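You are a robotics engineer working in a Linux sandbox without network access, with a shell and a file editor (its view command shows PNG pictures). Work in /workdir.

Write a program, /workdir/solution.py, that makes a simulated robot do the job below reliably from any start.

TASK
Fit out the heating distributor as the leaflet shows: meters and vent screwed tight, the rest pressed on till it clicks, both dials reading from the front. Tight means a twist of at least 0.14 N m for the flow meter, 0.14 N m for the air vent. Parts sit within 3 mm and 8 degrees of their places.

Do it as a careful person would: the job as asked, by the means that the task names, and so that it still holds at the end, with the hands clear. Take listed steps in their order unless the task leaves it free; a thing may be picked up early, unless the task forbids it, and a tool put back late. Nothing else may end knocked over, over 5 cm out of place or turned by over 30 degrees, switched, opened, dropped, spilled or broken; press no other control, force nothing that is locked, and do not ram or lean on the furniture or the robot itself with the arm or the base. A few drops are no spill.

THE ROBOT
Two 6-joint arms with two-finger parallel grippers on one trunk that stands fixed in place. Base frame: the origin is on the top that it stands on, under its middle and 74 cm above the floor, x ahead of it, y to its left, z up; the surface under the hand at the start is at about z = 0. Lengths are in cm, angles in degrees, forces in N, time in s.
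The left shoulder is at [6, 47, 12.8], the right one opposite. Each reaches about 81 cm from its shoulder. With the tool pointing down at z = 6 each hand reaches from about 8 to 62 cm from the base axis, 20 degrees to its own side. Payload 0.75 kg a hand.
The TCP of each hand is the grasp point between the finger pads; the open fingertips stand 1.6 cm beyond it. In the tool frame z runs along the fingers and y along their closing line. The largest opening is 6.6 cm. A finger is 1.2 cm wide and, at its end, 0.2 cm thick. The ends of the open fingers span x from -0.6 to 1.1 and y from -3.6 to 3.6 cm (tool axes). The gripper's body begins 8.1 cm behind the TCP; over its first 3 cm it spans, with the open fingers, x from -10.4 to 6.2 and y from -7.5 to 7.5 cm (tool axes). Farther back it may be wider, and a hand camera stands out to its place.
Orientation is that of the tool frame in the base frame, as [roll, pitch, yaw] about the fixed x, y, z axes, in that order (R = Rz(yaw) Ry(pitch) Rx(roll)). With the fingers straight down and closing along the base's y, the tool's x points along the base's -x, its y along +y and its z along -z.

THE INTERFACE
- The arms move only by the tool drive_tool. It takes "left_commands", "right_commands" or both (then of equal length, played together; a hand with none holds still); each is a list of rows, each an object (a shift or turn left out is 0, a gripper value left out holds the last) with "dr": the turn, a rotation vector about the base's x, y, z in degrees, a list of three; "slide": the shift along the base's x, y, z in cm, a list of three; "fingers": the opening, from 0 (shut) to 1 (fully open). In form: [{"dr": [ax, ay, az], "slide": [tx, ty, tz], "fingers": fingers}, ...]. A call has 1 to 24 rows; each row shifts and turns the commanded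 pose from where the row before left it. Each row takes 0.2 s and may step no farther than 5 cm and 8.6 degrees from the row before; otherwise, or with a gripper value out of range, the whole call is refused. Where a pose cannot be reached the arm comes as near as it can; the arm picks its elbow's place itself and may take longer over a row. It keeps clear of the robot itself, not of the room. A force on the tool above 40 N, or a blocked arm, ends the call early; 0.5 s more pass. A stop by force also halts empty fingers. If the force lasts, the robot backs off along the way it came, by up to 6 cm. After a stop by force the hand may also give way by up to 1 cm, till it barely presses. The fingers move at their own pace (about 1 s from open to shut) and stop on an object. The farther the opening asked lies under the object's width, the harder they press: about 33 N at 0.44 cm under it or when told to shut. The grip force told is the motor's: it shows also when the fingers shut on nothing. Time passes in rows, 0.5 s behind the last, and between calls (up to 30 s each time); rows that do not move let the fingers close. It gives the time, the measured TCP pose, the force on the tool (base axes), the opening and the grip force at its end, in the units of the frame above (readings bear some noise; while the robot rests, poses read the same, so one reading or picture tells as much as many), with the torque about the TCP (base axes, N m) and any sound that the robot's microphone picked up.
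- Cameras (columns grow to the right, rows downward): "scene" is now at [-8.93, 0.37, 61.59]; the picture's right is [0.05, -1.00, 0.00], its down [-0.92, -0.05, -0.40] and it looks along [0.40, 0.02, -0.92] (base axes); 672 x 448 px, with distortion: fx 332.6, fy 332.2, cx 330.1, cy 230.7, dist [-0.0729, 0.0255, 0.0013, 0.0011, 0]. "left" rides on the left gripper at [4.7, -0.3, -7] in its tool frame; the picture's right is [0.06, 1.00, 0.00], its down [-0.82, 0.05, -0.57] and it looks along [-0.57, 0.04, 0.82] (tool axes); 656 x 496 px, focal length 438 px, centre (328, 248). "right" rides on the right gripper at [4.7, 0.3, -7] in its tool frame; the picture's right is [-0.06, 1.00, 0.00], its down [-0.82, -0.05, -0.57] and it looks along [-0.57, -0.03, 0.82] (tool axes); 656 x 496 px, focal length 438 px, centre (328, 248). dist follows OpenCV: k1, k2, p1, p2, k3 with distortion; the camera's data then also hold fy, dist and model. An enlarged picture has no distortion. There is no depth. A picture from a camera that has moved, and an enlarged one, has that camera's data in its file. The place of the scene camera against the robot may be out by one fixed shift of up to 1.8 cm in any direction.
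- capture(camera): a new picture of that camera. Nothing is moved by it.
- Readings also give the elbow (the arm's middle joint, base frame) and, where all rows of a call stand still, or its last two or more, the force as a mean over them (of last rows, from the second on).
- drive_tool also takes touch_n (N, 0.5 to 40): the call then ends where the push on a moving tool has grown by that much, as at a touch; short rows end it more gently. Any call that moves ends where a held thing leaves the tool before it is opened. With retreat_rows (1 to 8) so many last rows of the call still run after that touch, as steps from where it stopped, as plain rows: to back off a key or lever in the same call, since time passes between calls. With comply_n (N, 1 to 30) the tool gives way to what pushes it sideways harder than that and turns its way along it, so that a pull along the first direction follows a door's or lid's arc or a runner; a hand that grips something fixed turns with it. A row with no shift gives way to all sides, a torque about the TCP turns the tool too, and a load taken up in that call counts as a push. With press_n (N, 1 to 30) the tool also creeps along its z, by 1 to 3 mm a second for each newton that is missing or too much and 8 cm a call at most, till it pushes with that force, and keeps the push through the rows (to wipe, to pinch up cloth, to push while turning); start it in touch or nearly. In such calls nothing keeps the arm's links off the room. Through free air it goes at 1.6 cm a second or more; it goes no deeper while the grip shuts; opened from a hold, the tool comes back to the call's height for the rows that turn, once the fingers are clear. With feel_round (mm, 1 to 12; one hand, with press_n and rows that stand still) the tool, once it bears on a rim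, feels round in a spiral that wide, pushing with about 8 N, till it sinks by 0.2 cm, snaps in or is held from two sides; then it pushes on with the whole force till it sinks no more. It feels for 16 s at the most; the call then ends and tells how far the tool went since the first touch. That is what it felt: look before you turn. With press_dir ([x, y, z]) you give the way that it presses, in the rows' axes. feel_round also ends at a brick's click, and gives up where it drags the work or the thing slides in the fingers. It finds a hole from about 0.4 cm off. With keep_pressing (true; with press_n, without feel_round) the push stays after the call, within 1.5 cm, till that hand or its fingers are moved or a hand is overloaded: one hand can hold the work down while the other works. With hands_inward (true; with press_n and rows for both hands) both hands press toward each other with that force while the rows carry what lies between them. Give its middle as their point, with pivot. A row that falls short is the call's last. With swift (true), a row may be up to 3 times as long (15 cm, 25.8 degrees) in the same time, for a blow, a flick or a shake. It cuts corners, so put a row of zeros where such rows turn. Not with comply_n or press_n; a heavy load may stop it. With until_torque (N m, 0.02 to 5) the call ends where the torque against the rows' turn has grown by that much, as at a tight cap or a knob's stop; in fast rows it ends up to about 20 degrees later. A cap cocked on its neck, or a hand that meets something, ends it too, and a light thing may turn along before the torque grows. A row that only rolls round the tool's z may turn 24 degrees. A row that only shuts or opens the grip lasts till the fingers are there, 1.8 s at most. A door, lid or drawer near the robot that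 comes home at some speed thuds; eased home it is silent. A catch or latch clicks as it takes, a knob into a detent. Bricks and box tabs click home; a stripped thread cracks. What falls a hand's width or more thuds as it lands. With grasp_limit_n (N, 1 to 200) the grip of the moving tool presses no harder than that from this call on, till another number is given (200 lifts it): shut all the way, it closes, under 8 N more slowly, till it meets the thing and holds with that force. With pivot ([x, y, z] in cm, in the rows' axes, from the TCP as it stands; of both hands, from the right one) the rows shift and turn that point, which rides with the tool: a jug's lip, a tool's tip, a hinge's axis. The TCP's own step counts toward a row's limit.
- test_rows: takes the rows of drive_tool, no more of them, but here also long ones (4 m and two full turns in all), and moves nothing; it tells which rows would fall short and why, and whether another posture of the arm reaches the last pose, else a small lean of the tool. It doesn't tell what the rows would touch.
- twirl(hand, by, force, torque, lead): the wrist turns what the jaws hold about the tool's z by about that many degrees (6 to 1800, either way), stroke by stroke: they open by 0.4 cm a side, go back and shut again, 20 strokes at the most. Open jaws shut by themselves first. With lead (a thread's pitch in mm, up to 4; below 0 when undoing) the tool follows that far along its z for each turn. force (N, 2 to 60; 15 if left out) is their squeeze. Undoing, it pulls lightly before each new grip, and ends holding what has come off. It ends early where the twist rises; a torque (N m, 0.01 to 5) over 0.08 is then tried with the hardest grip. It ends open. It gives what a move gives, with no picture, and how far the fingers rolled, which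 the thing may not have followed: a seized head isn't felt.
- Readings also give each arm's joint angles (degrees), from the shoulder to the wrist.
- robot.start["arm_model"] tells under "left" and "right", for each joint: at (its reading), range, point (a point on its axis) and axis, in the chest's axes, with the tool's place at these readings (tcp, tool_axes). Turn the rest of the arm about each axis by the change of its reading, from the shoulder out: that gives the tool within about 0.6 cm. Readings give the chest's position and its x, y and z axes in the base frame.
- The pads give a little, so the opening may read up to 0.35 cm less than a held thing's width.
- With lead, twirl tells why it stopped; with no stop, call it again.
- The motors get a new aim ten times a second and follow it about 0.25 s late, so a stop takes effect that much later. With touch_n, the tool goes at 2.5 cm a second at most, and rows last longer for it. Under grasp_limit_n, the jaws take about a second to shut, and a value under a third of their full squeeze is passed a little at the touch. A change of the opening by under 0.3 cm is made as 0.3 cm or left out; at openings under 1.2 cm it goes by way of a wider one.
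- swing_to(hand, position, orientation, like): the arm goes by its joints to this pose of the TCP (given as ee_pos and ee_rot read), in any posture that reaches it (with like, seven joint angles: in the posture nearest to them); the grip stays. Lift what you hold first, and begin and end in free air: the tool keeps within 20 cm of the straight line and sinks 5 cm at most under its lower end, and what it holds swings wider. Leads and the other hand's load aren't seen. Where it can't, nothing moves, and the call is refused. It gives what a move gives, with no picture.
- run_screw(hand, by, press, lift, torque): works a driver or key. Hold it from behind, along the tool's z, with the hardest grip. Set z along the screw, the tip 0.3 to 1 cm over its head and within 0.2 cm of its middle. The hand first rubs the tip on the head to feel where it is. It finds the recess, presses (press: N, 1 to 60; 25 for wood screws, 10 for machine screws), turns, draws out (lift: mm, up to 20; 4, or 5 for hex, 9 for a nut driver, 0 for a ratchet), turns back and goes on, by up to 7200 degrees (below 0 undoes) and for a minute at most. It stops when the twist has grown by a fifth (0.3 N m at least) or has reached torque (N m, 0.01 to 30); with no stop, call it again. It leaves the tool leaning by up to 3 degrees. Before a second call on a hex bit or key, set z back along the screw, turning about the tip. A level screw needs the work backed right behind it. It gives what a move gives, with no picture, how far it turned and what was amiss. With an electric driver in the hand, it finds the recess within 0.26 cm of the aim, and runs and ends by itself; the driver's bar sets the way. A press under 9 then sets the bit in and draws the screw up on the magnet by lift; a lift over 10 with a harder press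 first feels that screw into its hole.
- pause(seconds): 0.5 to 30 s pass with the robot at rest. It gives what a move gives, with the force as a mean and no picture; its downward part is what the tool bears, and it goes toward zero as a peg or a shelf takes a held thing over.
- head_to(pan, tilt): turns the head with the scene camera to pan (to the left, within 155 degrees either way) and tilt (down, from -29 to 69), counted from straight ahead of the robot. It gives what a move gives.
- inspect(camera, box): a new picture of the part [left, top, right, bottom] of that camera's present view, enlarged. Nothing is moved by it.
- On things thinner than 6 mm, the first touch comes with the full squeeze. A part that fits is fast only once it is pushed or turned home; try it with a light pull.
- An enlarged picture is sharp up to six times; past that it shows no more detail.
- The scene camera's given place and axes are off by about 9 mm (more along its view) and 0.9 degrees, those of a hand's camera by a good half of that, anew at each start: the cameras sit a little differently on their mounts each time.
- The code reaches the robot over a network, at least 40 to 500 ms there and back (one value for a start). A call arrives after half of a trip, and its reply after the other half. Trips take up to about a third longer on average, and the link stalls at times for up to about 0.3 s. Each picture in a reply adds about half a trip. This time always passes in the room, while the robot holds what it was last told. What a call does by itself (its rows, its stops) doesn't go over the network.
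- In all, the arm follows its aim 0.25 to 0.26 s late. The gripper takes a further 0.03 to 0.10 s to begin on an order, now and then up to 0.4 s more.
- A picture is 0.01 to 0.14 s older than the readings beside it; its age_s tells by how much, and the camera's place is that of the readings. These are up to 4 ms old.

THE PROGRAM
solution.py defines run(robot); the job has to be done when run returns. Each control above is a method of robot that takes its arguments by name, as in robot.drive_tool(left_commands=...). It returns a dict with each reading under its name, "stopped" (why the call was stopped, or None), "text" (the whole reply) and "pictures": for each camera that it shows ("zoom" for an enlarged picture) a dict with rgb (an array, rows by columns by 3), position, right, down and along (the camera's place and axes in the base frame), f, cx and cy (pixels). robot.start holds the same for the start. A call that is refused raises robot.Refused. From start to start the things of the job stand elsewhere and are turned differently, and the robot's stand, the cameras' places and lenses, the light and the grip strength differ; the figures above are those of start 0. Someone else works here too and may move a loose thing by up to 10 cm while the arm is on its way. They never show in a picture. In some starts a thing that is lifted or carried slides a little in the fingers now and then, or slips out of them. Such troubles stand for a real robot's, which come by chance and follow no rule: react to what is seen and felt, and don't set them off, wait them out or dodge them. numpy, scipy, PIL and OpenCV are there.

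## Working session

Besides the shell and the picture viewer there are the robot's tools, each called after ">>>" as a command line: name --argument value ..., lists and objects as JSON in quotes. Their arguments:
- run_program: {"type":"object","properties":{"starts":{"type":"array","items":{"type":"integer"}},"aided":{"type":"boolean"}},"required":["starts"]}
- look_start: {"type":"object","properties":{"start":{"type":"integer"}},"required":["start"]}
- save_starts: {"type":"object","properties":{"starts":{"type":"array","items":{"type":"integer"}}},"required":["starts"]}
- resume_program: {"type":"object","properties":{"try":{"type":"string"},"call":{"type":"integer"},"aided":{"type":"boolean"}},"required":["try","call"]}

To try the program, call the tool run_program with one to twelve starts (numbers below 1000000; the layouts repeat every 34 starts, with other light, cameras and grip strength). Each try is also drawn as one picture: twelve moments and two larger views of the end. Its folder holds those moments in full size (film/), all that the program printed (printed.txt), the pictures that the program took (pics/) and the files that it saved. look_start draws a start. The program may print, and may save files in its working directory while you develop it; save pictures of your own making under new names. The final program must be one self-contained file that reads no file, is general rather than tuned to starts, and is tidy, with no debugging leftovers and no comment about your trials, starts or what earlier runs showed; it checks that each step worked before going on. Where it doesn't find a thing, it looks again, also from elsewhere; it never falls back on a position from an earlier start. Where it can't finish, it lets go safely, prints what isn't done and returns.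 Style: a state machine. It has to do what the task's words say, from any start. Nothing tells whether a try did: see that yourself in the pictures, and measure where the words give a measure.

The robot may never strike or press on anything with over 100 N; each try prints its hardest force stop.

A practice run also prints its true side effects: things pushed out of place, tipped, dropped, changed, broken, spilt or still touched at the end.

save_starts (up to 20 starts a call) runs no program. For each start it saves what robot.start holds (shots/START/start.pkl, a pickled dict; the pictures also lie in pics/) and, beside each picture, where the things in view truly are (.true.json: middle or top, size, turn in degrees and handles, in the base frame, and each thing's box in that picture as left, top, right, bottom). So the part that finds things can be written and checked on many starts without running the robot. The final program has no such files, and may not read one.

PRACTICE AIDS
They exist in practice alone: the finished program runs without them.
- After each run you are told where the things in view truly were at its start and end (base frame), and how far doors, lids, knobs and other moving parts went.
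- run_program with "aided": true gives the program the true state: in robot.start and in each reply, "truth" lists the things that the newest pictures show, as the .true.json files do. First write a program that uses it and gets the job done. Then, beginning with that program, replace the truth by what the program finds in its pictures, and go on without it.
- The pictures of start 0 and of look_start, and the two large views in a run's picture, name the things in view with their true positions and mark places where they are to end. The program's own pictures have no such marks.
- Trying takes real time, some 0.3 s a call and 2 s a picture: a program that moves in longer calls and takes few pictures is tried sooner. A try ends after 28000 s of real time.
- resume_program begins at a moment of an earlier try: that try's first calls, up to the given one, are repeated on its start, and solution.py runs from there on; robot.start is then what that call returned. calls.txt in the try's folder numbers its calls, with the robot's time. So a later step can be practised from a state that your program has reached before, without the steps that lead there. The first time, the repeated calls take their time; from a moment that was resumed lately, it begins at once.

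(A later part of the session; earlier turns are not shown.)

```bash
cd /workdir && cat src/i_job.py
```

```text
# ------------------------------------------------------------------- the job

PARKED = {hand: pose((26, SHOULDER[hand][1], 26)) @ POINTING_DOWN for hand in HANDS}
FIRM_GRIP, LIGHT_GRIP = 200, 7      # N
SCREW_GRIP = 26                     # N; this grip slips at a twist that is tight but safe
TIGHT = 0.23                        # N m as read: the 0.14 asked for, and the wrist's own friction
LEAD, THREAD = 0.15 / 360, 1080     # cm for each degree, and degrees until a thread is home
PECKS = [(0, 0, 0)] * 3 + [0.09 * about(2, spin)[:3, 0] for spin in (0, 180, 90, 270)]
MOST_SETBACKS = 20                  # for one seat, since a part of its kind last went home
# Where each hand looks when a part is missing: a point on its own side, and the spin and the lean of the hand.
TOUR = (((46, 44), 0, 0), ((47, 26), 0, 0), ((43, 7), 0, 0), ((24, 8), 0, 0), ((10, 22), 0, 0), ((28, 30), 0, 0),
        ((30, 52), 0, 0), ((47, 44), 160, 0), ((49, 24), 160, -12), ((48, 9), 160, -22), ((30, 30), 160, 0))


class Job:
    """The state machine. Each state is a method that returns the next one."""

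    def __init__(self, robot):
        self.robot = robot
        self.calibration = Calibration(robot.start)
        self.world = World(self.calibration)
        self.arms = {hand: Arm(robot, hand, self.calibration) for hand in HANDS}
        self.arm = self.arms["left"]        # the one at work; the other is parked
        self.task = None                    # the kind and the seat that are being worked on
        self.plan = self.part = self.stance = None
        self.grasp = None                   # the tool's pose in the frame of the part that it holds
        self.stroke = None                  # the grasp and the run of spins that a part is turned with
        self.setbacks = Counter()
        self.searched = set()               # the kinds that the whole table has been searched for

    def run(self):
        state = self.get_bearings
        while state:
            try:
                self.heed_pops()
                state = state()
            except (Mishap, self.robot.Refused, ValueError, IndexError) as mishap:
                state = self.after(state, mishap)

    def after(self, state, mishap):
        print(f"{state.__name__}: {mishap}")
        self.setbacks[self.task] += 1
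        if self.setbacks[self.task] > MOST_SETBACKS + 4:
            return self.report if state == self.finish else self.finish
        if self.stance and self.stance.tool is not None:
            self.world.shunned.append(self.stance.tool)
            if isinstance(mishap, Overload) and state in (self.approach, self.carry):
                self.world.barred.append(self.stance.tool)
        if self.task is None:
            return self.get_bearings
        return self.come_away if isinstance(mishap, Missed) else self.recover

    def heed_pops(self):
        """What has popped off under the hand is no longer home."""
        clipped = [part for part in self.world.parts if part.home and part.kind not in THREADED]
        if self.arm.clicks < 0 and clipped:
            min(clipped, key=lambda part: length((self.world.pose_of(part) - self.arm.tool)[:2, 3])).home = False
        self.arm.clicks = max(self.arm.clicks, 0)

    # ---- means

    def travel(self, goal, opening=None):
        """Takes the hand and what it holds over everything else to a pose."""
        points = [body_points(), finger_points(max(self.arm.opening, opening or 0))[::2]]
        if self.grasp is not None:
            points.append(place(inverse(self.grasp), self.part.kind.solid.skin(1.0)))
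        terrain = self.world.terrain([self.part] if self.grasp is not None else [])
        self.arm.follow(way(self.arm.hand, self.arm.joints, goal, np.vstack(points), terrain), opening)

    def park(self):
        if self.arm.miss(PARKED[self.arm.hand]) > 4:
            self.travel(PARKED[self.arm.hand])

    def use(self, hand):
        if hand != self.arm.hand:
            self.park()
            self.arm = self.arms[hand]

    def look(self):
        view = self.arm.look()
        self.follow_part()
        self.world.prepare(view)
        return view

    def scene(self, pan=0):
        """A sharp view of the whole table from the head."""
        self.robot.head_to(pan=pan, tilt=62)
        whole = self.robot.capture(camera="scene")["pictures"]["scene"]
        tiles = [self.robot.inspect(camera="scene", box=[left, top, left + 224, top + 149])["pictures"]["zoom"]
                 for top in (80, 229) for left in (0, 224, 448)]
        return self.calibration.view(mosaic(whole, tiles), "scene", camera_pose(whole))

    def survey(self):
        """Takes stock of the whole table from the head."""
        self.park()
        view = self.scene()
        if not self.world.prepare(view):
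            self.calibration.loosen(DISTRIBUTOR, 2)
            self.world.prepare(view)
        self.world.survey(view)

    def is_holding(self):
        return self.grasp is not None and self.arm.opening > 0.35

    def check_hold(self, view, slack):
        """Sees how the part lies in the fingers, and tells whether that shows. It may have slid by `slack` cm."""
        arm, part = self.arm, self.part
        if not self.is_holding():
            raise Mishap(f"the {part.kind.name} isn't between the fingers")
        frame = self.world.spot_held(view, part, arm.tool, self.grasp, slack)
        if frame is not None:
            self.grasp = squared_up(inverse(frame) @ arm.tool)
            self.follow_part()
        return frame is not None

    def follow_part(self):
        if self.grasp is not None and self.part.seat is None:
            self.part.pose = self.arm.tool @ inverse(self.grasp)

    def close_on(self, goal, frame, force):
        """Takes hold of the part, whose pose is `frame`, with the tool at the goal."""
        arm, kind = self.arm, self.part.kind
        if arm.miss(goal) > 4:
            arm.settle(backed_off(goal, 3), 0.25, upright=0.4)
        if arm.miss(goal) > 1:
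            arm.glide(backed_off(goal, 0.9))
            arm.glide(goal, pace=0.4)
        arm.settle(goal, 0.6, 1)
        if arm.miss(goal) > 0.6:
            raise Mishap("something is in the fingers' way")
        arm.settle(goal, 0.13)
        tool = arm.tool
        arm.fingers(0, grasp_limit_n=force)
        if not 2 * (kind.neck or kind.radius) - 0.45 < arm.opening < 2 * kind.radius + 0.15:
            raise Missed(f"the fingers didn't close on the {kind.name}")
        self.grasp = squared_up(inverse(frame) @ tool)
        if self.part.seat is None:
            self.grasp[1, 3] = 0

    def draw_off(self, goal, frame):
        """Lifts the part from its seat, with a grip too light to pull what is under it along if that will do."""
        arm, part = self.arm, self.part
        self.close_on(goal, frame, LIGHT_GRIP * (1 + part.tugs))
        part.seat, part.tugs = None, part.tugs + 1
        arm.glide(shifted(arm.tool, (part.kind.mouth + 0.4) * Z), pace=0.15, free=False)
        self.check_hold(self.look(), 0.5)
        if self.world.seat_at(part.kind, part.pose)[1] < part.kind.mouth:
            raise Mishap(f"the {part.kind.name} sticks on its seat")
        part.balked, part.tugs, self.grasp[1, 3] = False, 0, 0
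        arm.fingers(0, grasp_limit_n=FIRM_GRIP)

    def let_go(self, seat=None):
        """Opens the hand, backs off and looks."""
        arm, part = self.arm, self.part
        frame, part.seat = arm.tool @ inverse(self.grasp), seat
        part.pose = tidied(part.kind, frame) if seat is None else inverse(self.world.distributor) @ frame
        if seat is not None:
            part.pose[2, 3] -= min(rise_of(part), 0)
        self.grasp = None
        arm.fingers(self.stance.opening)
        arm.glide(backed_off(arm.tool, 1.5), backed_off(arm.tool, STAND_OFF))
        return self.look()

    def back_off(self):
        """Opens the empty hand and draws it back from the part."""
        if self.part in self.world.parts:
            self.arm.fingers(max(self.arm.opening, 2 * self.part.kind.radius + 0.8))
            self.arm.glide(backed_off(self.arm.tool, 5), pace=0.5)

    def over_seat(self, rise):
        """The tool's pose with the held part square over its seat, spun as the stance has it."""
        seat = self.plan.seat
        spin = bearing(seat[:3, :3].T @ self.stance.tool[:3, 1]) - 90
        return seat @ pose(Z * rise) @ about(2, spin) @ self.grasp

    def offset(self):
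        """Where the held part is, as seen from its seat."""
        return (inverse(self.plan.seat) @ self.arm.tool @ inverse(self.grasp))[:3, 3]

    def bear_down(self, goal, forces, enough):
        """Pushes on the part over its seat, harder and harder, until that is enough."""
        for force in forces:
            with suppress(Overload):
                self.arm.push(goal, -force * Z, place(self.plan.seat, self.part.kind.grip.height * Z))
            if enough():
                break

    def check_seated(self, view):
        """Looks at a part that was let go on its seat, and tells whether it may still be about."""
        seen = self.world.spot(view, self.part, SEATED, afresh=True)
        self.setbacks[self.task] += self.part.seat is None
        return seen or not self.world.is_gone(view, self.part)

    def come_to(self, tool):
        """Hovers over the seated part and looks at it. Gives the view if the part is in its seat."""
        self.travel(backed_off(tool, STAND_OFF - 2), self.stance.opening)
        view = self.look()
        return view if self.check_seated(view) and self.part.seat is not None else None

    def sweep(self, frame, grasp, start, end, lead=0.0, **options):
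        """Spins the hand about a part's axis."""
        spins = line(start, end, 7.4)[1:]
        self.arm.follow([joints_toward(self.arm.hand, frame @ pose(Z * lead * (spin - start)) @ about(2, spin) @ grasp)
                         for spin in spins], **options)

    def misturn(self, view):
        """By how much the seated dial has to be turned to read from the front, or None."""
        frame = faced(view, self.part.kind, self.world.pose_of(self.part))
        return None if frame is None else wrap(bearing(self.plan.seat[:3, 0]) - bearing(frame[:3, 0]))

    def open_tasks(self):
        """The seats that are to be filled next: those of the first kind in the leaflet that has any left."""
        world = self.world
        tasks = [(kind, index) for kind in KINDS for index in range(len(kind.seats))
                 if world.is_ready(kind, index) and not world.is_home(kind, index)
                 and self.setbacks[kind, index] <= MOST_SETBACKS]
        return [task for task in tasks if task[0] is tasks[0][0]]

    def next_task(self, tasks, stray):
        """For a stray part the seat that it was tried in least; else one begun, or the farthest from the supply."""
        world = self.world
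        if stray:
            return min((task for task in tasks if task[0] is stray.kind), default=(stray.kind, stray.seat),
                       key=lambda task: (stray.refused.count(task[1]), world.seated(*task) not in (None, stray)))
        begun = [task for task in tasks if world.seated(*task)] or [task for task in tasks if task == self.task]
        if begun:
            return begun[0]
        supply = SHOULDER["left" if sum(part.pose[1, 3] for part in world.loose(tasks[0][0])) > 0 else "right"]
        return max(tasks, key=lambda task: length(world.seat(*task)[:3, 3] - supply))

    # ---- states

    def get_bearings(self):
        """Finds the furniture and the parts, and learns the errors of cameras and joints."""
        world = self.world
        for hand, arm in self.arms.items():
            self.calibration.see_fingers(self.robot.start["pictures"][hand], hand)
            arm.follow([joints_for(hand, PARKED[hand])])
        for pan in (0, 12, -12):
            scene = self.scene(pan)
            if world.find_sites(scene):
                break
        else:
            print("The distributor can't be found.")
            return self.report
        world.survey(scene)
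        for hand, side in zip(HANDS, (1, -1)):
            self.use(hand)
            middle = world.distributor[:3, 3] + 8 * Z
            for shift, distance, spin, lean in (((0, 5), 25, 0, 10), ((0, 7), 20, 45, 0), ((-2, 3), 20, -40, 20)):
                self.travel(looking_at(hand, middle + (shift[0], side * shift[1], 0), distance, spin, lean))
                world.learn_sites(self.arm.look())
            self.travel(looking_at(hand, (30, side * 32, 1), 32))
            world.learn_sites(self.arm.look())
        scene.camera = self.calibration.camera(*scene.source)
        world.learn_sites(scene)
        world.find_leaflet(scene)
        world.parts.clear()
        world.survey(scene)
        return self.choose

    def choose(self):
        """Takes up the next seat in the leaflet's order, and the part that is easiest to bring there."""
        world = self.world
        for arm in self.arms.values():
            arm.clicks = 0
        if self.task and world.is_home(*self.task):
            for index in range(len(self.task[0].seats)):
                self.setbacks[self.task[0], index] = 0
        tasks, stray = self.open_tasks(), next(filter(world.is_astray, world.parts), None)
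        if not tasks and not stray:
            return self.finish
        self.task = kind, index = self.next_task(tasks, stray)
        seated = world.seated(kind, index)
        parts = [stray or seated] if stray or seated else world.loose(kind)
        if not parts or not (stray or seated) and world.missing(kind) > 0 and kind not in self.searched:
            return self.search
        fetch = bool(stray or not seated)
        self.plan = Plan(world, kind, index, fetch, aside=fetch and seated not in (None, stray))
        stances = {part: self.plan.best_pick(part, self.arms) for part in parts}
        self.part = min(parts, key=lambda part: min(stances[part].cost, 99) - part.trust - world.urgency(part)
                        + world.mismatch(part, index))
        self.stance = stances[self.part]
        if np.isinf(self.stance.cost):
            return self.make_room
        if fetch:
            return self.approach
        return self.turn if kind in TURNED else self.press_on_top

    def search(self):
        """Looks for the missing parts from the head, and then with the hands from all over the table."""
        world, kind = self.world, self.task[0]
        self.survey()
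        sides = list(zip(HANDS, (1, -1)))[::1 if kind in (METER, *HOOPS) else -1]
        for (hand, side), ((x, y), spin, lean) in itertools.product(sides, TOUR):
            if world.missing(kind) <= 0:
                return self.choose
            self.use(hand)
            self.travel(looking_at(hand, (x, side * y, 1), 30, side * spin, lean), FULL_OPENING)
            world.fill_in(self.look())
        self.searched.add(kind)
        if not world.loose(kind):
            world.blanks.clear()
< truncated lines 304-305 >
...    return self.choose

    def make_room(self):
        """Looks closely at a part that the hands can't get at, and takes up a loose one that lies in the way."""
        world, part = self.world, self.part
        self.setbacks[self.task] += 2
        middle = world.middle_of(part)
        self.use(min(HANDS, key=lambda hand: length(middle - SHOULDER[hand])))
        self.travel(looking_at(self.arm.hand, middle, 24, 50 * np.sin(self.setbacks[self.task])), FULL_OPENING)
        view = self.look()
        if not world.spot(view, part, ROUGHLY, afresh=True):
            return self.lost
        world.check_neighbours(view, part)
        if np.isinf(self.plan.best_pick(part, self.arms).cost):
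            for other in world.neighbours(part, 9):
                plan = Plan(world, other.kind, 0, fetch=True, aside=True)
                stance = plan.best_pick(other, self.arms)
                if np.isfinite(stance.cost):
                    self.plan, self.part, self.stance = plan, other, stance
                    return self.approach
        return self.choose

    def approach(self):
        """Hovers over the part and looks at it from near by."""
        for inertia in (0.4, 1.5, 4, 8):
            self.use(self.stance.hand)
            self.travel(backed_off(self.stance.tool, STAND_OFF), self.stance.opening)
            view = self.look()
            if not self.world.spot(view, self.part, ROUGHLY, afresh=True):
                self.world.shunned.append(self.stance.tool)
                return self.lost
            self.world.check_neighbours(view, self.part)
            self.stance = self.plan.best_pick(self.part, self.arms, inertia)
            if np.isinf(self.stance.cost):
                break
            if self.stance.hand == self.arm.hand and self.arm.miss(backed_off(self.stance.tool, STAND_OFF)) < 2:
                return self.pick
        raise Mishap(f"no way to take hold of this {self.part.kind.name}")

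    def lost(self):
        """Gives up a part that isn't where it was thought to be, and looks for it near by and from the head."""
        world, kind = self.world, self.part.kind
        world.forget(self.part)
        self.part = None
        self.setbacks[self.task] += 0.7
        world.fill_in(self.look())
        if world.missing(kind) > 0:
            self.survey()
        return self.choose

    def pick(self):
        """Takes hold of the part and lifts it. One that slides far in the fingers is set down again."""
        arm, world, part = self.arm, self.world, self.part
        before = world.grasp_frame(part)
        arm.glide(backed_off(self.stance.tool, STAND_OFF - 1), backed_off(self.stance.tool, 3),
                  opening=self.stance.opening)
        if not world.spot(self.look(), part, NEARLY):
            raise Mishap(f"the {part.kind.name} isn't where it was")
        frame, grip = world.grasp_frame(part), part.kind.grip.height * Z
        change = pose(place(frame, grip), turn_between(before[:3, 2], frame[:3, 2])) @ pose(-place(before, grip))
        was_loose, lift = part.seat is None, max(3, part.kind.entry - 1)
        if was_loose:
            self.close_on(change @ self.stance.tool, frame, FIRM_GRIP)
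        else:
            self.draw_off(change @ self.stance.tool, frame)
        arm.glide(shifted(arm.tool, lift * Z), pace=0.5)
        view, expected = self.look(), world.middle_of(part)
        self.check_hold(view, 0.2)
        slid = expected[2] - world.middle_of(part)[2]
        if was_loose and slid > 1.5:
            self.stance = self.stance._replace(tool=shifted(arm.tool, min(slid - lift, 0) * Z))
            return self.set_down
        return self.carry

    def carry(self):
        """Brings the held part over its seat, or over a place on the table to take it anew from."""
        kind, seen = self.part.kind, True
        allowed = self.task in self.open_tasks() and not self.plan.aside
        for attempt in range(4):
            stance, is_seat = self.plan.best_drop(self.part, self.arm, self.grasp, allowed)
            if np.isinf(stance.cost):
                break
            self.stance, over = stance, shifted(stance.tool, Z * (kind.entry + 1.5 if is_seat else 2.5))
            if attempt and self.arm.miss(over) < 1.5:
                if is_seat and not seen and self.setbacks[self.task] < 3:
                    break
                return self.perch if is_seat else self.set_down
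            self.travel(over)
            seen = self.check_hold(self.look(), 0.35)
        return self.put_away

    def put_away(self):
        """Brings a part that can't go on as it is held over some bare place."""
        self.setbacks[self.task] += 1
        self.stance = self.plan.any_drop(self.part, self.arm, self.grasp)
        self.travel(shifted(self.stance.tool, 2.5 * Z))
        return self.set_down

    def set_down(self):
        goal = self.stance.tool
        self.arm.glide(shifted(goal, 0.6 * Z))
        self.arm.settle(shifted(goal, 0.5 * Z), 0.2, 2)
        self.arm.glide(shifted(goal, -0.2 * Z), pace=0.2, free=False)
        self.setbacks[self.task] += 0.6
        return self.choose if self.world.spot(self.let_go(), self.part, ROUGHLY, afresh=True) else self.lost

    def perch(self):
        """Lowers the held part into its seat, lifting it and aiming again if it lands on the rim."""
        def is_in():
            return self.offset()[2] < kind.perch

        arm, kind = self.arm, self.part.kind
        if self.offset()[2] > kind.entry:
            arm.settle(self.over_seat(kind.entry + 0.6), 0.25, upright=0.4)
        for aside in PECKS:
            arm.glide(shifted(self.over_seat(kind.mouth + 0.45), aside))
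            self.check_hold(self.look(), 0.15)
            if arm.clicks < 0:
                raise Mishap(f"something has popped off under the {kind.name}")
            arm.settle(shifted(self.over_seat(kind.mouth + 0.3), aside), 0.08, upright=0.35)
            with suppress(Overload):
                arm.glide(shifted(self.over_seat(kind.mouth - 0.65), aside), pace=0.2, free=False)
                if self.offset()[2] < kind.mouth - (0.05 if kind.tread else 0.2):
                    arm.glide(self.over_seat(kind.perch - 0.55), pace=0.2, free=False)
                    if not is_in():
                        self.bear_down(self.over_seat(kind.perch - 0.3), (2, 4, 7, 11) if kind.tread else (2, 4), is_in)
            if is_in():
                self.check_hold(self.look(), 0.15)
                if self.offset()[2] < kind.perch + 0.15 or arm.clicked:
                    break
        else:
            raise Mishap(f"the {kind.name} doesn't go into its seat")
        if arm.clicked and kind.tread or self.plan.finishing[arm.hand][nearest_lean(self.grasp)] < self.plan.regrasp:
            return self.press
        return self.choose if self.check_seated(self.let_go(self.plan.index)) else self.lost

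    def press(self):
        """Pushes the held part straight down until it clicks, as hard as the grip allows."""
        arm = self.arm
        self.bear_down(self.over_seat(0.05), (6, 11, 16, 19), lambda: arm.clicked or self.offset()[2] < -0.25)
        if self.offset()[2] > self.part.kind.mouth:
            raise Mishap(f"the {self.part.kind.name} has come out of its seat")
        return self.pressed(self.let_go(self.plan.index))

    def press_on_top(self):
        """Pushes a part that rests in its seat home with the fingertips."""
        part, kind = self.part, self.part.kind
        self.use(self.stance.hand)
        arm = self.arm
        if not self.come_to(shifted(on_top(kind, self.plan.seat, self.stance.tool), rise_of(part) * Z)):
            return self.lost if part.seat is not None else self.choose
        goal = on_top(kind, self.plan.seat, self.stance.tool)
        rise = max(rise_of(part), 0) + kind.radius * np.sin(np.radians(angle(part.pose[:3, 2], Z)))
        over = shifted(goal, max(rise + 0.5, kind.mouth + 0.4 - kind.tread[1]) * Z)
        for _ in range(3):
            arm.glide(shifted(over, 0.5 * Z), opening=2 * kind.tread[0])
            arm.settle(over, 0.12, upright=0.4)
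            arm.glide(shifted(goal, -0.2 * Z), pace=0.2, free=False)
            if arm.tool[2, 3] - goal[2, 3] < rise + 0.55:
                break
        self.bear_down(goal, range(12, 33 if part.seat in part.refused else 25, 4), lambda: arm.clicked)
        part.home = arm.clicked
        if not part.home:
            part.balked, part.refused = kind is ACTUATOR or part.seat in part.refused, (*part.refused, part.seat)
            self.world.shunned.append(self.stance.tool)
        arm.glide(shifted(arm.tool, Z), backed_off(goal, STAND_OFF), pace=0.5)
        arm.fingers(self.stance.opening)
        part.pose = pose(kind.seats[part.seat])
        return self.pressed(self.look())

    def pressed(self, view):
        """A part is home if it has clicked and isn't seen to stand proud."""
        part, seen = self.part, self.check_seated(view)
        part.home = self.arm.clicked and part.seat is not None and rise_of(part) < 0.45
        if not part.home:
            self.setbacks[self.task] += 1.5
        return self.choose if seen or part.home else self.lost

    def turn(self):
        """Prepares to turn a part that rests in its seat."""
        hand, grasp, spins, opening = self.plan.best_stroke(self.part)
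        self.use(hand)
        self.stroke = grasp, spins
        self.stance = Stance(0, hand, self.world.grasp_frame(self.part) @ about(2, spins[0]) @ grasp, opening)
        return self.screw if self.part.kind in THREADED else self.face

    def screw(self):
        """Screws the part in stroke by stroke, until the fingers slip on it at a tight twist."""
        arm, part, (grasp, spins) = self.arm, self.part, self.stroke
        if not self.come_to(self.stance.tool):
            return self.lost if part.seat is not None else self.choose
        rise, tight = np.clip(rise_of(part), 0, part.kind.perch), 0
        while tight < 2:
            if part.turned > 2.5 * THREAD:
                part.turned = 0
                raise Mishap(f"the {part.kind.name} doesn't get tight")
            frame, spin = self.plan.seat @ pose(Z * rise), spins[0]
            self.close_on(frame @ about(2, spin) @ grasp, frame, SCREW_GRIP + 6 * (part.turned > 1.4 * THREAD))
            held = about(2, -spin) @ inverse(frame) @ arm.tool
            while spin > spins[-1] and tight < 2:
                step = min(20 if tight else 30 if part.turned > THREAD - 130 else 80, spin - spins[-1])
                self.sweep(self.plan.seat @ pose(Z * (rise - 0.1)), held, spin, spin - step, LEAD, free=False)
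                spin, rise, part.turned = spin - step, max(rise - LEAD * step, 0), part.turned + step
                tight = tight + 1 if arm.torque[2] > TIGHT else 0
                if length(self.offset()[:2]) > 0.28:
                    break
            if tight < 2:
                self.grasp = None
                arm.fingers(self.stance.opening)
                self.sweep(self.plan.seat @ pose(Z * rise), grasp, spin, spins[0])
                self.look()
        self.check_seated(self.let_go(part.seat))
        part.home = part.seat is not None and rise_of(part) < (0.45 if part.turned > 0.7 * THREAD else 0.3)
        if not part.home:
            raise Mishap(f"the {part.kind.name} is tight but not home")
        return self.choose

    def face(self):
        """Turns a dial in its socket until it reads from the front, and keeps hold of it."""
        arm, part, (grasp, spins) = self.arm, self.part, self.stroke
        middle, half = spins.mean(), np.ptp(spins) / 2
        spin = middle
        for _ in range(8):
            view = self.come_to(self.world.grasp_frame(part) @ about(2, spin) @ grasp)
            if not view:
                return self.lost if part.seat is not None else self.choose
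            wrong = self.misturn(view)
            if wrong is None:
                spin = middle + half * (0.6 if spin <= middle else -0.6)
                continue
            step = np.clip(wrong, -2 * half, 2 * half)
            start = np.clip(middle - step / 2, middle - half, middle + half)
            frame = self.world.grasp_frame(part)
            self.sweep(frame, backed_off(grasp, STAND_OFF - 2), spin, start)
            self.close_on(frame @ about(2, start) @ grasp, frame, FIRM_GRIP)
            held, spin = about(2, -start) @ inverse(frame) @ arm.tool, start + step
            self.sweep(frame, held, start, spin, free=False)
            part.pose = inverse(self.world.distributor) @ arm.tool @ inverse(self.grasp)
            rest, seen = wrong - step, self.misturn(self.look())
            if abs(wrong) < 5 or abs(rest) < 12 and seen is not None and abs(seen - rest) < 5:
                self.stance = self.stance._replace(tool=frame @ about(2, rest) @ inverse(frame) @ arm.tool)
                return self.press
            self.let_go(part.seat)
        part.balked = True
        raise Mishap(f"the {part.kind.name} can't be turned to the front")

    def recover(self):
        """Gets the hand clear after a mishap, and takes stock."""
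        arm, part = self.arm, self.part
        if not self.is_holding():
            dropped, self.grasp = self.grasp is not None and part.seat is None, None
            self.back_off()
            if dropped:
                return self.lost
            if self.setbacks[self.task] > 4:
                self.survey()
            return self.choose
        self.check_hold(self.look(), 0.5)
        frame = arm.tool @ inverse(self.grasp)
        seat, rise = self.world.seat_at(part.kind, frame)
        if rise < (part.kind.mouth if part.balked else part.kind.perch + 0.15):
            view = self.let_go(seat)
            return self.pressed(view) if part.kind.tread else self.choose
        part.pose, part.seat, part.balked = frame, None, False
        arm.glide(shifted(arm.tool, Z * max(1, part.kind.entry + 1 - rise)), pace=0.5)
        self.check_hold(self.look(), 0.5)
        return self.carry if self.setbacks[self.task] % 4 < 3 else self.put_away

    def come_away(self):
        """Backs off from a part that the fingers have missed, and looks whether it is there."""
        self.back_off()
        return self.choose if self.world.spot(self.look(), self.part, ROUGHLY, afresh=True) else self.lost

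    def finish(self):
        """Sets down what is still held and takes both hands clear."""
        if self.is_holding():
            if self.part.seat is None:
                self.put_away()
                self.arm.glide(self.stance.tool, pace=0.2, free=False)
            self.let_go(self.part.seat)
        self.park()
        return self.report

    def report(self):
        undone = [f"{kind.name} {index + 1}" for kind in KINDS for index in range(len(kind.seats))
                  if not self.world.is_home(kind, index)]
        print("Not done: " + ", ".join(undone) if undone else "The distributor is fitted out.")


def run(robot):
    Job(robot).run()
```

```bash
cd /workdir && ls runs/035_start17 | head -30; ls runs/035_start17/film; ls runs/035_start17/pics | wc -l; wc -l runs/035_start17/calls.txt
```

```text
calls.txt
film
film.png
pics
printed.txt
solution.py
00_0s.png
01_182s.png
02_681s.png
03_999s.png
04_1354s.png
05_1520s.png
06_1692s.png
07_1824s.png
08_1957s.png
09_2020s.png
10_2156s.png
11_2406s.png
1318
1714 runs/035_start17/calls.txt
```

View /workdir/runs/035_start17/film.png

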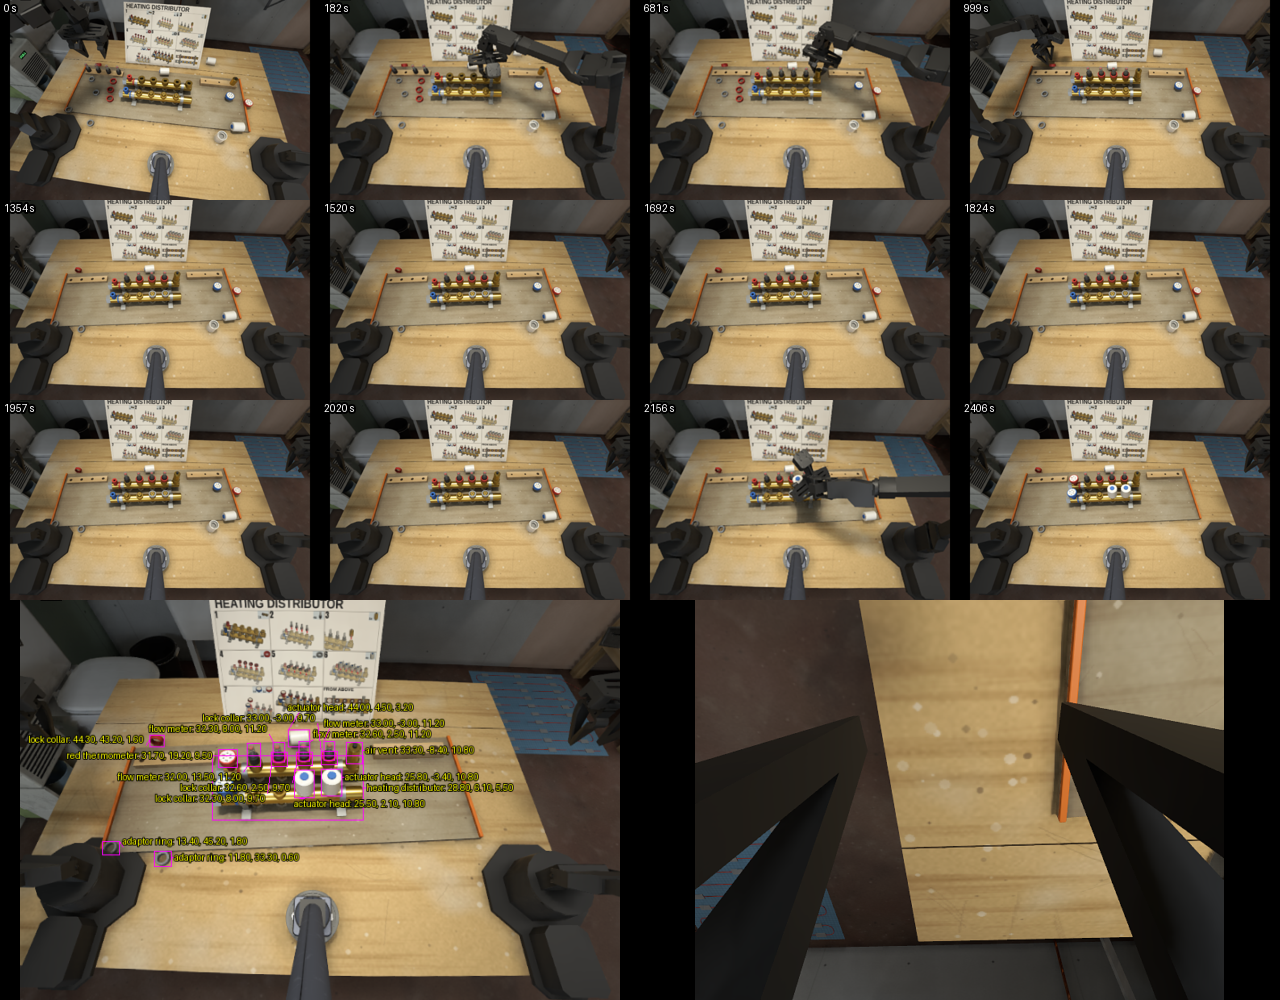

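```bash
cd /workdir && cat src/g_world.py
```

```text
# ----------------------------------------------------------------- the world

# How far a part may be from where it is thought to be, as shifts and turns.
ROUGHLY, NEARLY = [0.6, 0.6, 0.2, 6, 6, 6], [0.2, 0.2, 0.12, 3, 3, 3]
SEATED, COCKED = [0.15, 0.15, 0.3, 4, 4, 4], [0.3, 0.3, 0.8, 10, 10, 4]


@dataclass(eq=False)
class Part:
    kind: Kind
    pose: np.ndarray        # in the base frame; on a seat, in the distributor's frame
    trust: float = 0.0
    seat: int = None
    home: bool = False
    turned: float = 0.0     # how far it has been screwed in
    refused: tuple = ()     # the seats where it didn't click, once for each time
    balked: bool = False    # whether it still sits in the last of them
    tugs: int = 0           # how often it has stuck there when it was to be lifted
    first_x: float = 0.0    # how far ahead it lay when it was first seen


def rise_of(part):
    """How far a seated part is over home."""
    return part.pose[2, 3] - part.kind.seats[part.seat][2]


def sits(part):
    """Whether a part is on its seat, if only cocked, rather than beside it or tipped over."""
    kind = part.kind
    aside = length((place(part.pose, kind.solid.middle) - kind.seats[part.seat])[:2])
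    upright = angle(part.pose[:3, 2], Z) < (35 if kind.tread else 14)
    return aside < 0.8 and upright and rise_of(part) < kind.mouth + (0.9 if kind in HOOPS else 0.1)


def tidied(kind, frame):
    """A part's pose with y level. Hoops are the same either way up, and what nearly stands, stands."""
    axis = frame[:3, 2] * (-1 if kind in HOOPS and frame[2, 2] < 0 else 1)
    tilt = angle(axis, Z)
    tilt = 0 if tilt < 3 else 180 if tilt > 177 else tilt
    return pose(place(frame, kind.solid.middle)) @ about(2, bearing(axis)) @ about(1, tilt) @ pose(-kind.solid.middle)


class World:
    """Where things are, as far as the cameras have told."""

    def __init__(self, calibration):
        self.calibration = calibration
        self.parts = []
        self.gone = []          # parts that weren't found again
        self.blanks = []        # kinds and places where a near look found nothing
        self.shunned = []       # tool poses at which something went wrong
        self.barred = []        # tool poses on the way to which the arm met something
        self.leaflet = self.distributor = self.bench = self.ground = None

    def find_sites(self, view):
        """Finds the bench and the distributor in a scene view, and tells whether both are there."""
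        balance(view, pose((32, 0, 0)), [])
        bench, bench_score = find_site(view, BENCH_MARKS, np.arange(-30, 31, 1.5))
        balance(view, bench, [])
        distributor, score = find_site(view, DISTRIBUTOR_MARKS, np.arange(0, 360, 3))
        if bench_score < 0.08 or score < 0.4:
            return False
        self.calibration.set_site(BENCH, bench, 2)
        self.calibration.set_site(DISTRIBUTOR, distributor, 2)
        found = self.learn_sites(view)
        self.find_leaflet(view)
        return found

    def learn_sites(self, view):
        """Fits the distributor and the bench in a view, and tells whether both were recognised."""
        fits = [self.calibration.see(view, DISTRIBUTOR),
                self.calibration.see(view, BENCH, [Body(DISTRIBUTOR, self.calibration.site(DISTRIBUTOR))])]
        self.distributor, self.bench = self.calibration.site(DISTRIBUTOR), self.calibration.site(BENCH)
        self.ground = Terrain([Body(block, self.bench) for block in BENCH.blocks])
        return all(fits)

    def find_leaflet(self, view):
        guess, _ = find_site(view, LEAFLET_MARKS, [bearing(self.bench[:3, 0])])
        prior = certainty([0.4, 0.4, 0.01, 0.05, 0.05, 0.1])
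        self.leaflet = view.locate(LEAFLET_EDGES, guess, prior, self.occluders()).pose

    def seat(self, kind, index):
        return self.distributor @ pose(kind.seats[index])

    def seat_at(self, kind, frame):
        """The seat on whose axis a part at this pose is, and how far over home; else None and no end."""
        offsets = place(inverse(self.distributor), frame[:3, 3]) - kind.seats
        index = int(length(offsets[:, :2]).argmin())
        return (index, offsets[index, 2]) if length(offsets[index, :2]) < 0.8 else (None, np.inf)

    def pose_of(self, part):
        return part.pose if part.seat is None else self.distributor @ part.pose

    def middle_of(self, part):
        return place(self.pose_of(part), part.kind.solid.middle)

    def grasp_frame(self, part):
        """The pose to grasp a part at: square on its seat, or else no lower than on the ground."""
        if part.seat is not None:
            return self.seat(part.kind, part.seat) @ pose(Z * np.clip(rise_of(part), 0, part.kind.entry))
        holes = place(self.bench, np.reshape(part.kind.holes, (-1, 3)))
        if np.any(length(holes - part.pose[:3, 3]) < 0.9):
            return part.pose
        sunk = -self.ground.headroom(place(part.pose, part.kind.solid.skin(0.5)), -0.4)
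        return shifted(part.pose, Z * np.clip(sunk, 0, 0.25))

    def loose(self, kind):
        return [part for part in self.parts if part.kind is kind and part.seat is None]

    def seated(self, kind, index):
        return next((part for part in self.parts if part.kind is kind and part.seat == index), None)

    def is_home(self, kind, index):
        return any(part.home for part in self.parts if part.kind is kind and part.seat == index)

    def is_ready(self, kind, index):
        return kind not in RESTS_ON or self.is_home(RESTS_ON[kind], index)

    def is_astray(self, part):
        """Whether a part sits where it has just failed to click, or on one that has come loose."""
        perched = part.seat is not None and not part.home
        return perched and (part.balked or not self.is_ready(part.kind, part.seat))

    def mismatch(self, part, index):
        """How unlikely a loose part is to click in a seat.

        The heads look alike, but each clicks on one valve only. They are tried in the order in which they lay.
        """
        if part.kind is not ACTUATOR:
            return 0
        before = sum(other.first_x > part.first_x for other in self.loose(ACTUATOR))
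        turn_of_seat = sum(not self.seated(ACTUATOR, other) for other in range(index))
        return 30 * abs(before - turn_of_seat) + 120 * part.refused.count(index)

    def urgency(self, part):
        """A part that lies near the seats gets harder to reach as they fill."""
        seats = place(self.distributor, part.kind.seats)
        return 8 * ramp(length((seats - self.middle_of(part))[:, :2]).min(), 14, 10)

    def neighbours(self, part, reach):
        """The loose parts round this one, the nearest first."""
        apart = {other: length(self.middle_of(other) - self.middle_of(part))
                 for other in self.parts if other.seat is None and other is not part}
        return sorted((other for other in apart if apart[other] < reach), key=apart.get)

    def bodies_of(self, parts, but=()):
        return [Body(part.kind.solid, self.pose_of(part)) for part in parts if part not in but]

    def fixtures(self):
        return [Body(DISTRIBUTOR, self.distributor), *(Body(block, self.distributor) for block in DISTRIBUTOR_FEET),
                *(Body(block, np.eye(4)) for block in STANDS)]

    def bodies(self, but=()):
        """Everything that stands on the bench and the table."""
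        return [*self.fixtures(), Body(LEAFLET, self.leaflet), *self.bodies_of(self.parts, but)]

    def terrain(self, but=()):
        return Terrain([*self.fixtures(), Body(POST, np.eye(4)), *(Body(step, self.leaflet) for step in LEAFLET_STEPS),
                        *(Body(block, self.bench) for block in BENCH.blocks), *self.bodies_of(self.parts, but)])

    def occluders(self, but=()):
        return [Body(DISTRIBUTOR, self.distributor), *(Body(block, self.bench) for block in BENCH.blocks),
                *self.bodies_of(self.parts, but)]

    def prepare(self, view):
        """Balances a view's colours and learns where the distributor is now, if that shows."""
        balance(view, self.bench, self.bodies())
        self.calibration.loosen(DISTRIBUTOR, 0.12)
        fit = self.calibration.see(view, DISTRIBUTOR, self.bodies_of(self.parts))
        if fit:
            self.distributor = self.calibration.site(DISTRIBUTOR) if view.source[0] == "scene" else fit.pose
        return fit

    def track(self, view, part, frame, spread, axes=np.eye(3), pivot=None):
        """Fits a part near a pose. It may have shifted along the axes and turned about the pivot, or its middle."""
        others, solid = self.occluders([part]), part.kind.solid
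        pivot = place(frame, solid.middle) if pivot is None else pivot
        fit = view.locate(solid, frame, certainty(spread, axes, pivot - frame[:3, 3]), others)
        return judged(view, part.kind, fit, others, in_front=True)

    def spot(self, view, part, spread, afresh=False):
        """Looks for a part near its place and takes over what is seen; `afresh`, however it may be turned."""
        frame = self.pose_of(part)
        found = [self.track(view, part, frame, spread)]
        if afresh and part.seat is None:
            fresh = sight(view, part.kind, self.middle_of(part), self.bench, self.ground, self.bodies([part]))
            if fresh:
                fresh = self.track(view, part, fresh.pose, NEARLY)
                found.append(fresh._replace(evidence=0.85 * fresh.evidence))
        elif afresh and not (recognisable(found[0]) and found[0].support > 0.6):
            tilts = [np.eye(4), *(pose(0.5 * Z) @ about(2, way) @ about(1, 22) for way in range(0, 360, 72))]
            found += [self.track(view, part, frame @ tilt, COCKED) for tilt in tilts]
        best = max(filter(recognisable, found), key=merit, default=None)
        if best:
            part.pose, part.trust = inverse(self.distributor) @ best.pose, quality(best) + 0.3
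            if part.seat is None or not sits(part):
                part.pose, part.seat, part.balked = tidied(part.kind, best.pose), None, False
        return best is not None

    def spot_held(self, view, part, tool, grasp, slack):
        """The pose of a part in the fingers, or None. It may have slid by about `slack` cm, or swung."""
        def seen(spread, swing=0, slide=0):
            frame = tool @ pose(Z) @ about(1, swing) @ pose(-Z) @ inverse(grasp) @ pose(Z * slide)
            return self.track(view, part, frame, [spread, 0.04, spread, 1, min(18 * spread, 9), 1],
                              tool[:3, :3], place(tool, Z))

        def likeness(sighting):
            return sighting.support + 0.2 * (sighting.agreement + sighting.share)

        def is_plain(sighting):
            return recognisable(sighting) or sighting.support > 0.55 and sighting.share > 0.2

        best = seen(slack)
        if best.support < 0.68:
            others = [seen(0.7, swing=swing) for swing in (0, 14, -14, 30, -30)]
            others += [seen(0.7, slide=slide) for slide in (1.6, -1.6, -3.2) if abs(slide) < part.kind.height - 3]
            if not any(map(is_plain, (best, *others))):
                others = [seen(1.0, swing=swing) for swing in range(45, 316, 18)]
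            other = max(others, key=likeness)
            best = other if likeness(other) > likeness(best) + 0.05 else best
        return best.pose if is_plain(best) else None

    def forget(self, part):
        self.parts.remove(part)
        self.gone.append(part)
        self.blanks.append((part.kind, self.middle_of(part)))

    def is_gone(self, view, part):
        """Whether the part's place shows clearly, and without it."""
        fit = Fit(self.pose_of(part), 1.0, 0, None)
        sighting = judged(view, part.kind, fit, self.occluders([part]), in_front=True)
        return sighting.share > 0.6 and sighting.agreement < 0.35

    def missing(self, kind):
        return len(kind.seats) - sum(part.kind is kind for part in self.parts)

    def check_neighbours(self, view, part):
        """Brings the loose parts round this one up to date, and notices ones that were hidden."""
        for other in self.neighbours(part, 12):
            if not self.spot(view, other, ROUGHLY) and self.is_gone(view, other):
                self.forget(other)
        self.fill_in(view)

    def admit(self, part):
        """Takes in a part that has been seen, unless near looks have shown that place to be empty."""
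        middle = self.middle_of(part)
        part.trust -= 0.3 * sum(kind is part.kind and length(point - middle) < 1.5 for kind, point in self.blanks)
        if part.trust > 1.15:
            self.parts.append(part)
            former = next((old for old in reversed(self.gone) if old.kind is part.kind), None)
            part.first_x, part.refused = (former.first_x, former.refused) if former else (middle[0], ())
            part.balked = part.seat in part.refused
            self.gone = [old for old in self.gone if old is not former]

    def check_seats(self, view):
        """Notices parts that have fallen into seats, or that were given up there too soon."""
        for kind, index in {(part.kind, index) for part in self.gone for index in range(len(part.kind.seats))}:
            if self.missing(kind) > 0 and self.is_ready(kind, index) and not self.seated(kind, index):
                sighting = self.track(view, Part(kind, None), self.seat(kind, index) @ pose(0.3 * Z), SEATED)
                if believable(sighting) and sighting.agreement > 0.6:
                    self.admit(Part(kind, inverse(self.distributor) @ sighting.pose, quality(sighting) + 0.2, index))

    def fill_in(self, view):
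        """Looks for the parts that are missing, leaving the known ones as they are."""
        self.check_seats(view)
        for found in find_parts(view, [kind for kind in KINDS if self.missing(kind) > 0],
                                self.bench, self.ground, self.bodies()):
            if self.missing(found.kind) > 0 and not self.twin_of(found):
                self.admit(Part(found.kind, tidied(found.kind, found.pose), quality(found)))

    def twin_of(self, sighting):
        middle = place(sighting.pose, sighting.kind.solid.middle)
        return next((part for part in self.loose(sighting.kind) if length(self.middle_of(part) - middle) < 2), None)

    def survey(self, view):
        """Brings all the loose parts up to date with a view of the whole table."""
        loose, fresh = [part for part in self.parts if part.seat is None], []
        self.check_seats(view)
        for found in find_parts(view, KINDS, self.bench, self.ground, self.bodies(loose)):
            twin = self.twin_of(found)
            if twin in loose:
                loose.remove(twin)
                if twin.trust < quality(found) + 0.1 or not self.spot(view, twin, NEARLY):
                    twin.pose, twin.trust = tidied(found.kind, found.pose), quality(found)
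            else:
                fresh.append(Part(found.kind, tidied(found.kind, found.pose), quality(found)))
        for part in loose:
            if self.is_gone(view, part):
                self.parts.remove(part)
                self.gone.append(part)
        for part in fresh:
            self.admit(part)
        for kind in KINDS:
            for part in sorted(self.loose(kind), key=lambda part: part.trust)[:max(-self.missing(kind), 0)]:
                self.parts.remove(part)
```

```bash
cd /workdir && head -5 runs/035_start17/calls.txt | cut -c1-250; grep -n -i "stopped" runs/035_start17/calls.txt | head -20 | cut -c1-250
```

```text
1 2.2 s drive_tool
2 3.7 s drive_tool
3 4.9 s head_to
4 5.0 s capture
5 5.2 s inspect
```

```bash
cd /workdir && awk '$2>880 && $2<1130' runs/035_start17/calls.txt | tr '\n' ';' | sed 's/drive_tool/d/g; s/ s / /g'; echo; ls runs/035_start17/pics | sed -n 1,10p
```

```text
512 880.1 capture;513 880.4 capture;514 883.5 d;515 884.6 head_to;516 884.7 capture;517 884.9 inspect;518 885.1 inspect;519 885.3 inspect;520 885.5 inspect;521 885.6 inspect;522 885.8 inspect;523 895.1 d;524 895.2 capture;525 896.7 d;526 896.9 capture;527 898.5 d;528 898.6 capture;529 899.7 d;530 901.0 d;531 905.4 d;532 907.0 d;533 907.2 capture;534 912.1 d;535 912.2 capture;536 914.1 d;537 917.4 d;538 922.8 d;539 928.1 d;540 933.1 d;541 938.5 d;542 944.0 d;543 948.6 d;544 951.4 d;545 953.1 d;546 953.9 d;547 955.7 d;548 956.8 head_to;549 956.9 capture;550 957.1 inspect;551 957.3 inspect;552 957.5 inspect;553 957.6 inspect;554 957.8 inspect;555 958.0 inspect;556 965.7 d;557 965.8 capture;558 967.2 d;559 972.6 d;560 973.4 d;561 973.5 capture;562 979.5 d;563 983.4 d;564 983.5 capture;565 983.7 capture;566 989.0 d;567 989.1 capture;568 991.5 d;569 994.8 d;570 994.9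 capture;571 995.2 capture;572 996.9 d;573 998.2 d;574 999.3 head_to;575 999.4 capture;576 999.6 inspect;577 999.8 inspect;578 1000.0 inspect;579 1000.1 inspect;580 1000.3 inspect;581 1000.5 inspect;582 1008.1 d;583 1008.2 capture;584 1009.4 d;585 1010.2 d;586 1010.3 capture;587 1010.5 capture;588 1011.4 d;589 1012.8 d;590 1013.5 d;591 1017.6 d;592 1018.7 head_to;593 1018.8 capture;594 1019.0 inspect;595 1019.1 inspect;596 1019.3 inspect;597 1019.5 inspect;598 1019.6 inspect;599 1019.8 inspect;600 1027.9 d;601 1028.1 capture;602 1033.7 d;603 1034.8 d;604 1034.9 capture;605 1040.7 d;606 1041.9 d;607 1042.0 capture;608 1043.5 d;609 1043.6 capture;610 1046.6 d;611 1047.6 d;612 1048.6 d;613 1049.5 d;614 1050.3 d;615 1051.5 head_to;616 1051.6 capture;617 1051.8 inspect;618 1051.9 inspect;619 1052.1 inspect;620 1052.3 inspect;621 1052.5 inspect;622 1052.6 inspect;623 1059.2 d;624 1059.3 capture;625 1059.6 capture;626 1061.7 d;627 1066.3 d;628 1067.4 head_to;629 1067.5 capture;630 1067.7 inspect;631 1067.8 inspect;632 1068.0 inspect;633 1068.2 inspect;634 1068.4 inspect;635 1068.5 inspect;636 1074.3 head_to;637 1074.4 capture;638 1074.6 inspect;639 1074.8 inspect;640 1074.9 inspect;641 1075.1 inspect;642 1075.3 inspect;643 1075.6 inspect;644 1082.1 d;645 1082.2 capture;646 1084.4 d;647 1084.5 capture;648 1090.7 d;649 1090.8 capture;650 1096.6 d;651 1097.7 d;652 1097.8 capture;653 1099.4 d;654 1099.5 capture;655 1105.3 d;656 1106.8 d;657 1108.1 d;658 1113.2 d;659 1114.3 head_to;660 1114.4 capture;661 1114.6 inspect;662 1114.8 inspect;663 1115.0 inspect;664 1115.1 inspect;665 1115.3 inspect;666 1115.5 inspect;667 1122.9 d;668 1123.0 capture;669 1123.2 capture;670 1126.2 d;671 1126.3 capture;672 1129.4 d;673 1129.6 capture;
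000_left.json
000_left.png
000_right.json
000_right.png
000_scene.json
000_scene.png
004_scene.json
004_scene.png
005_zoom.json
005_zoom.png
```

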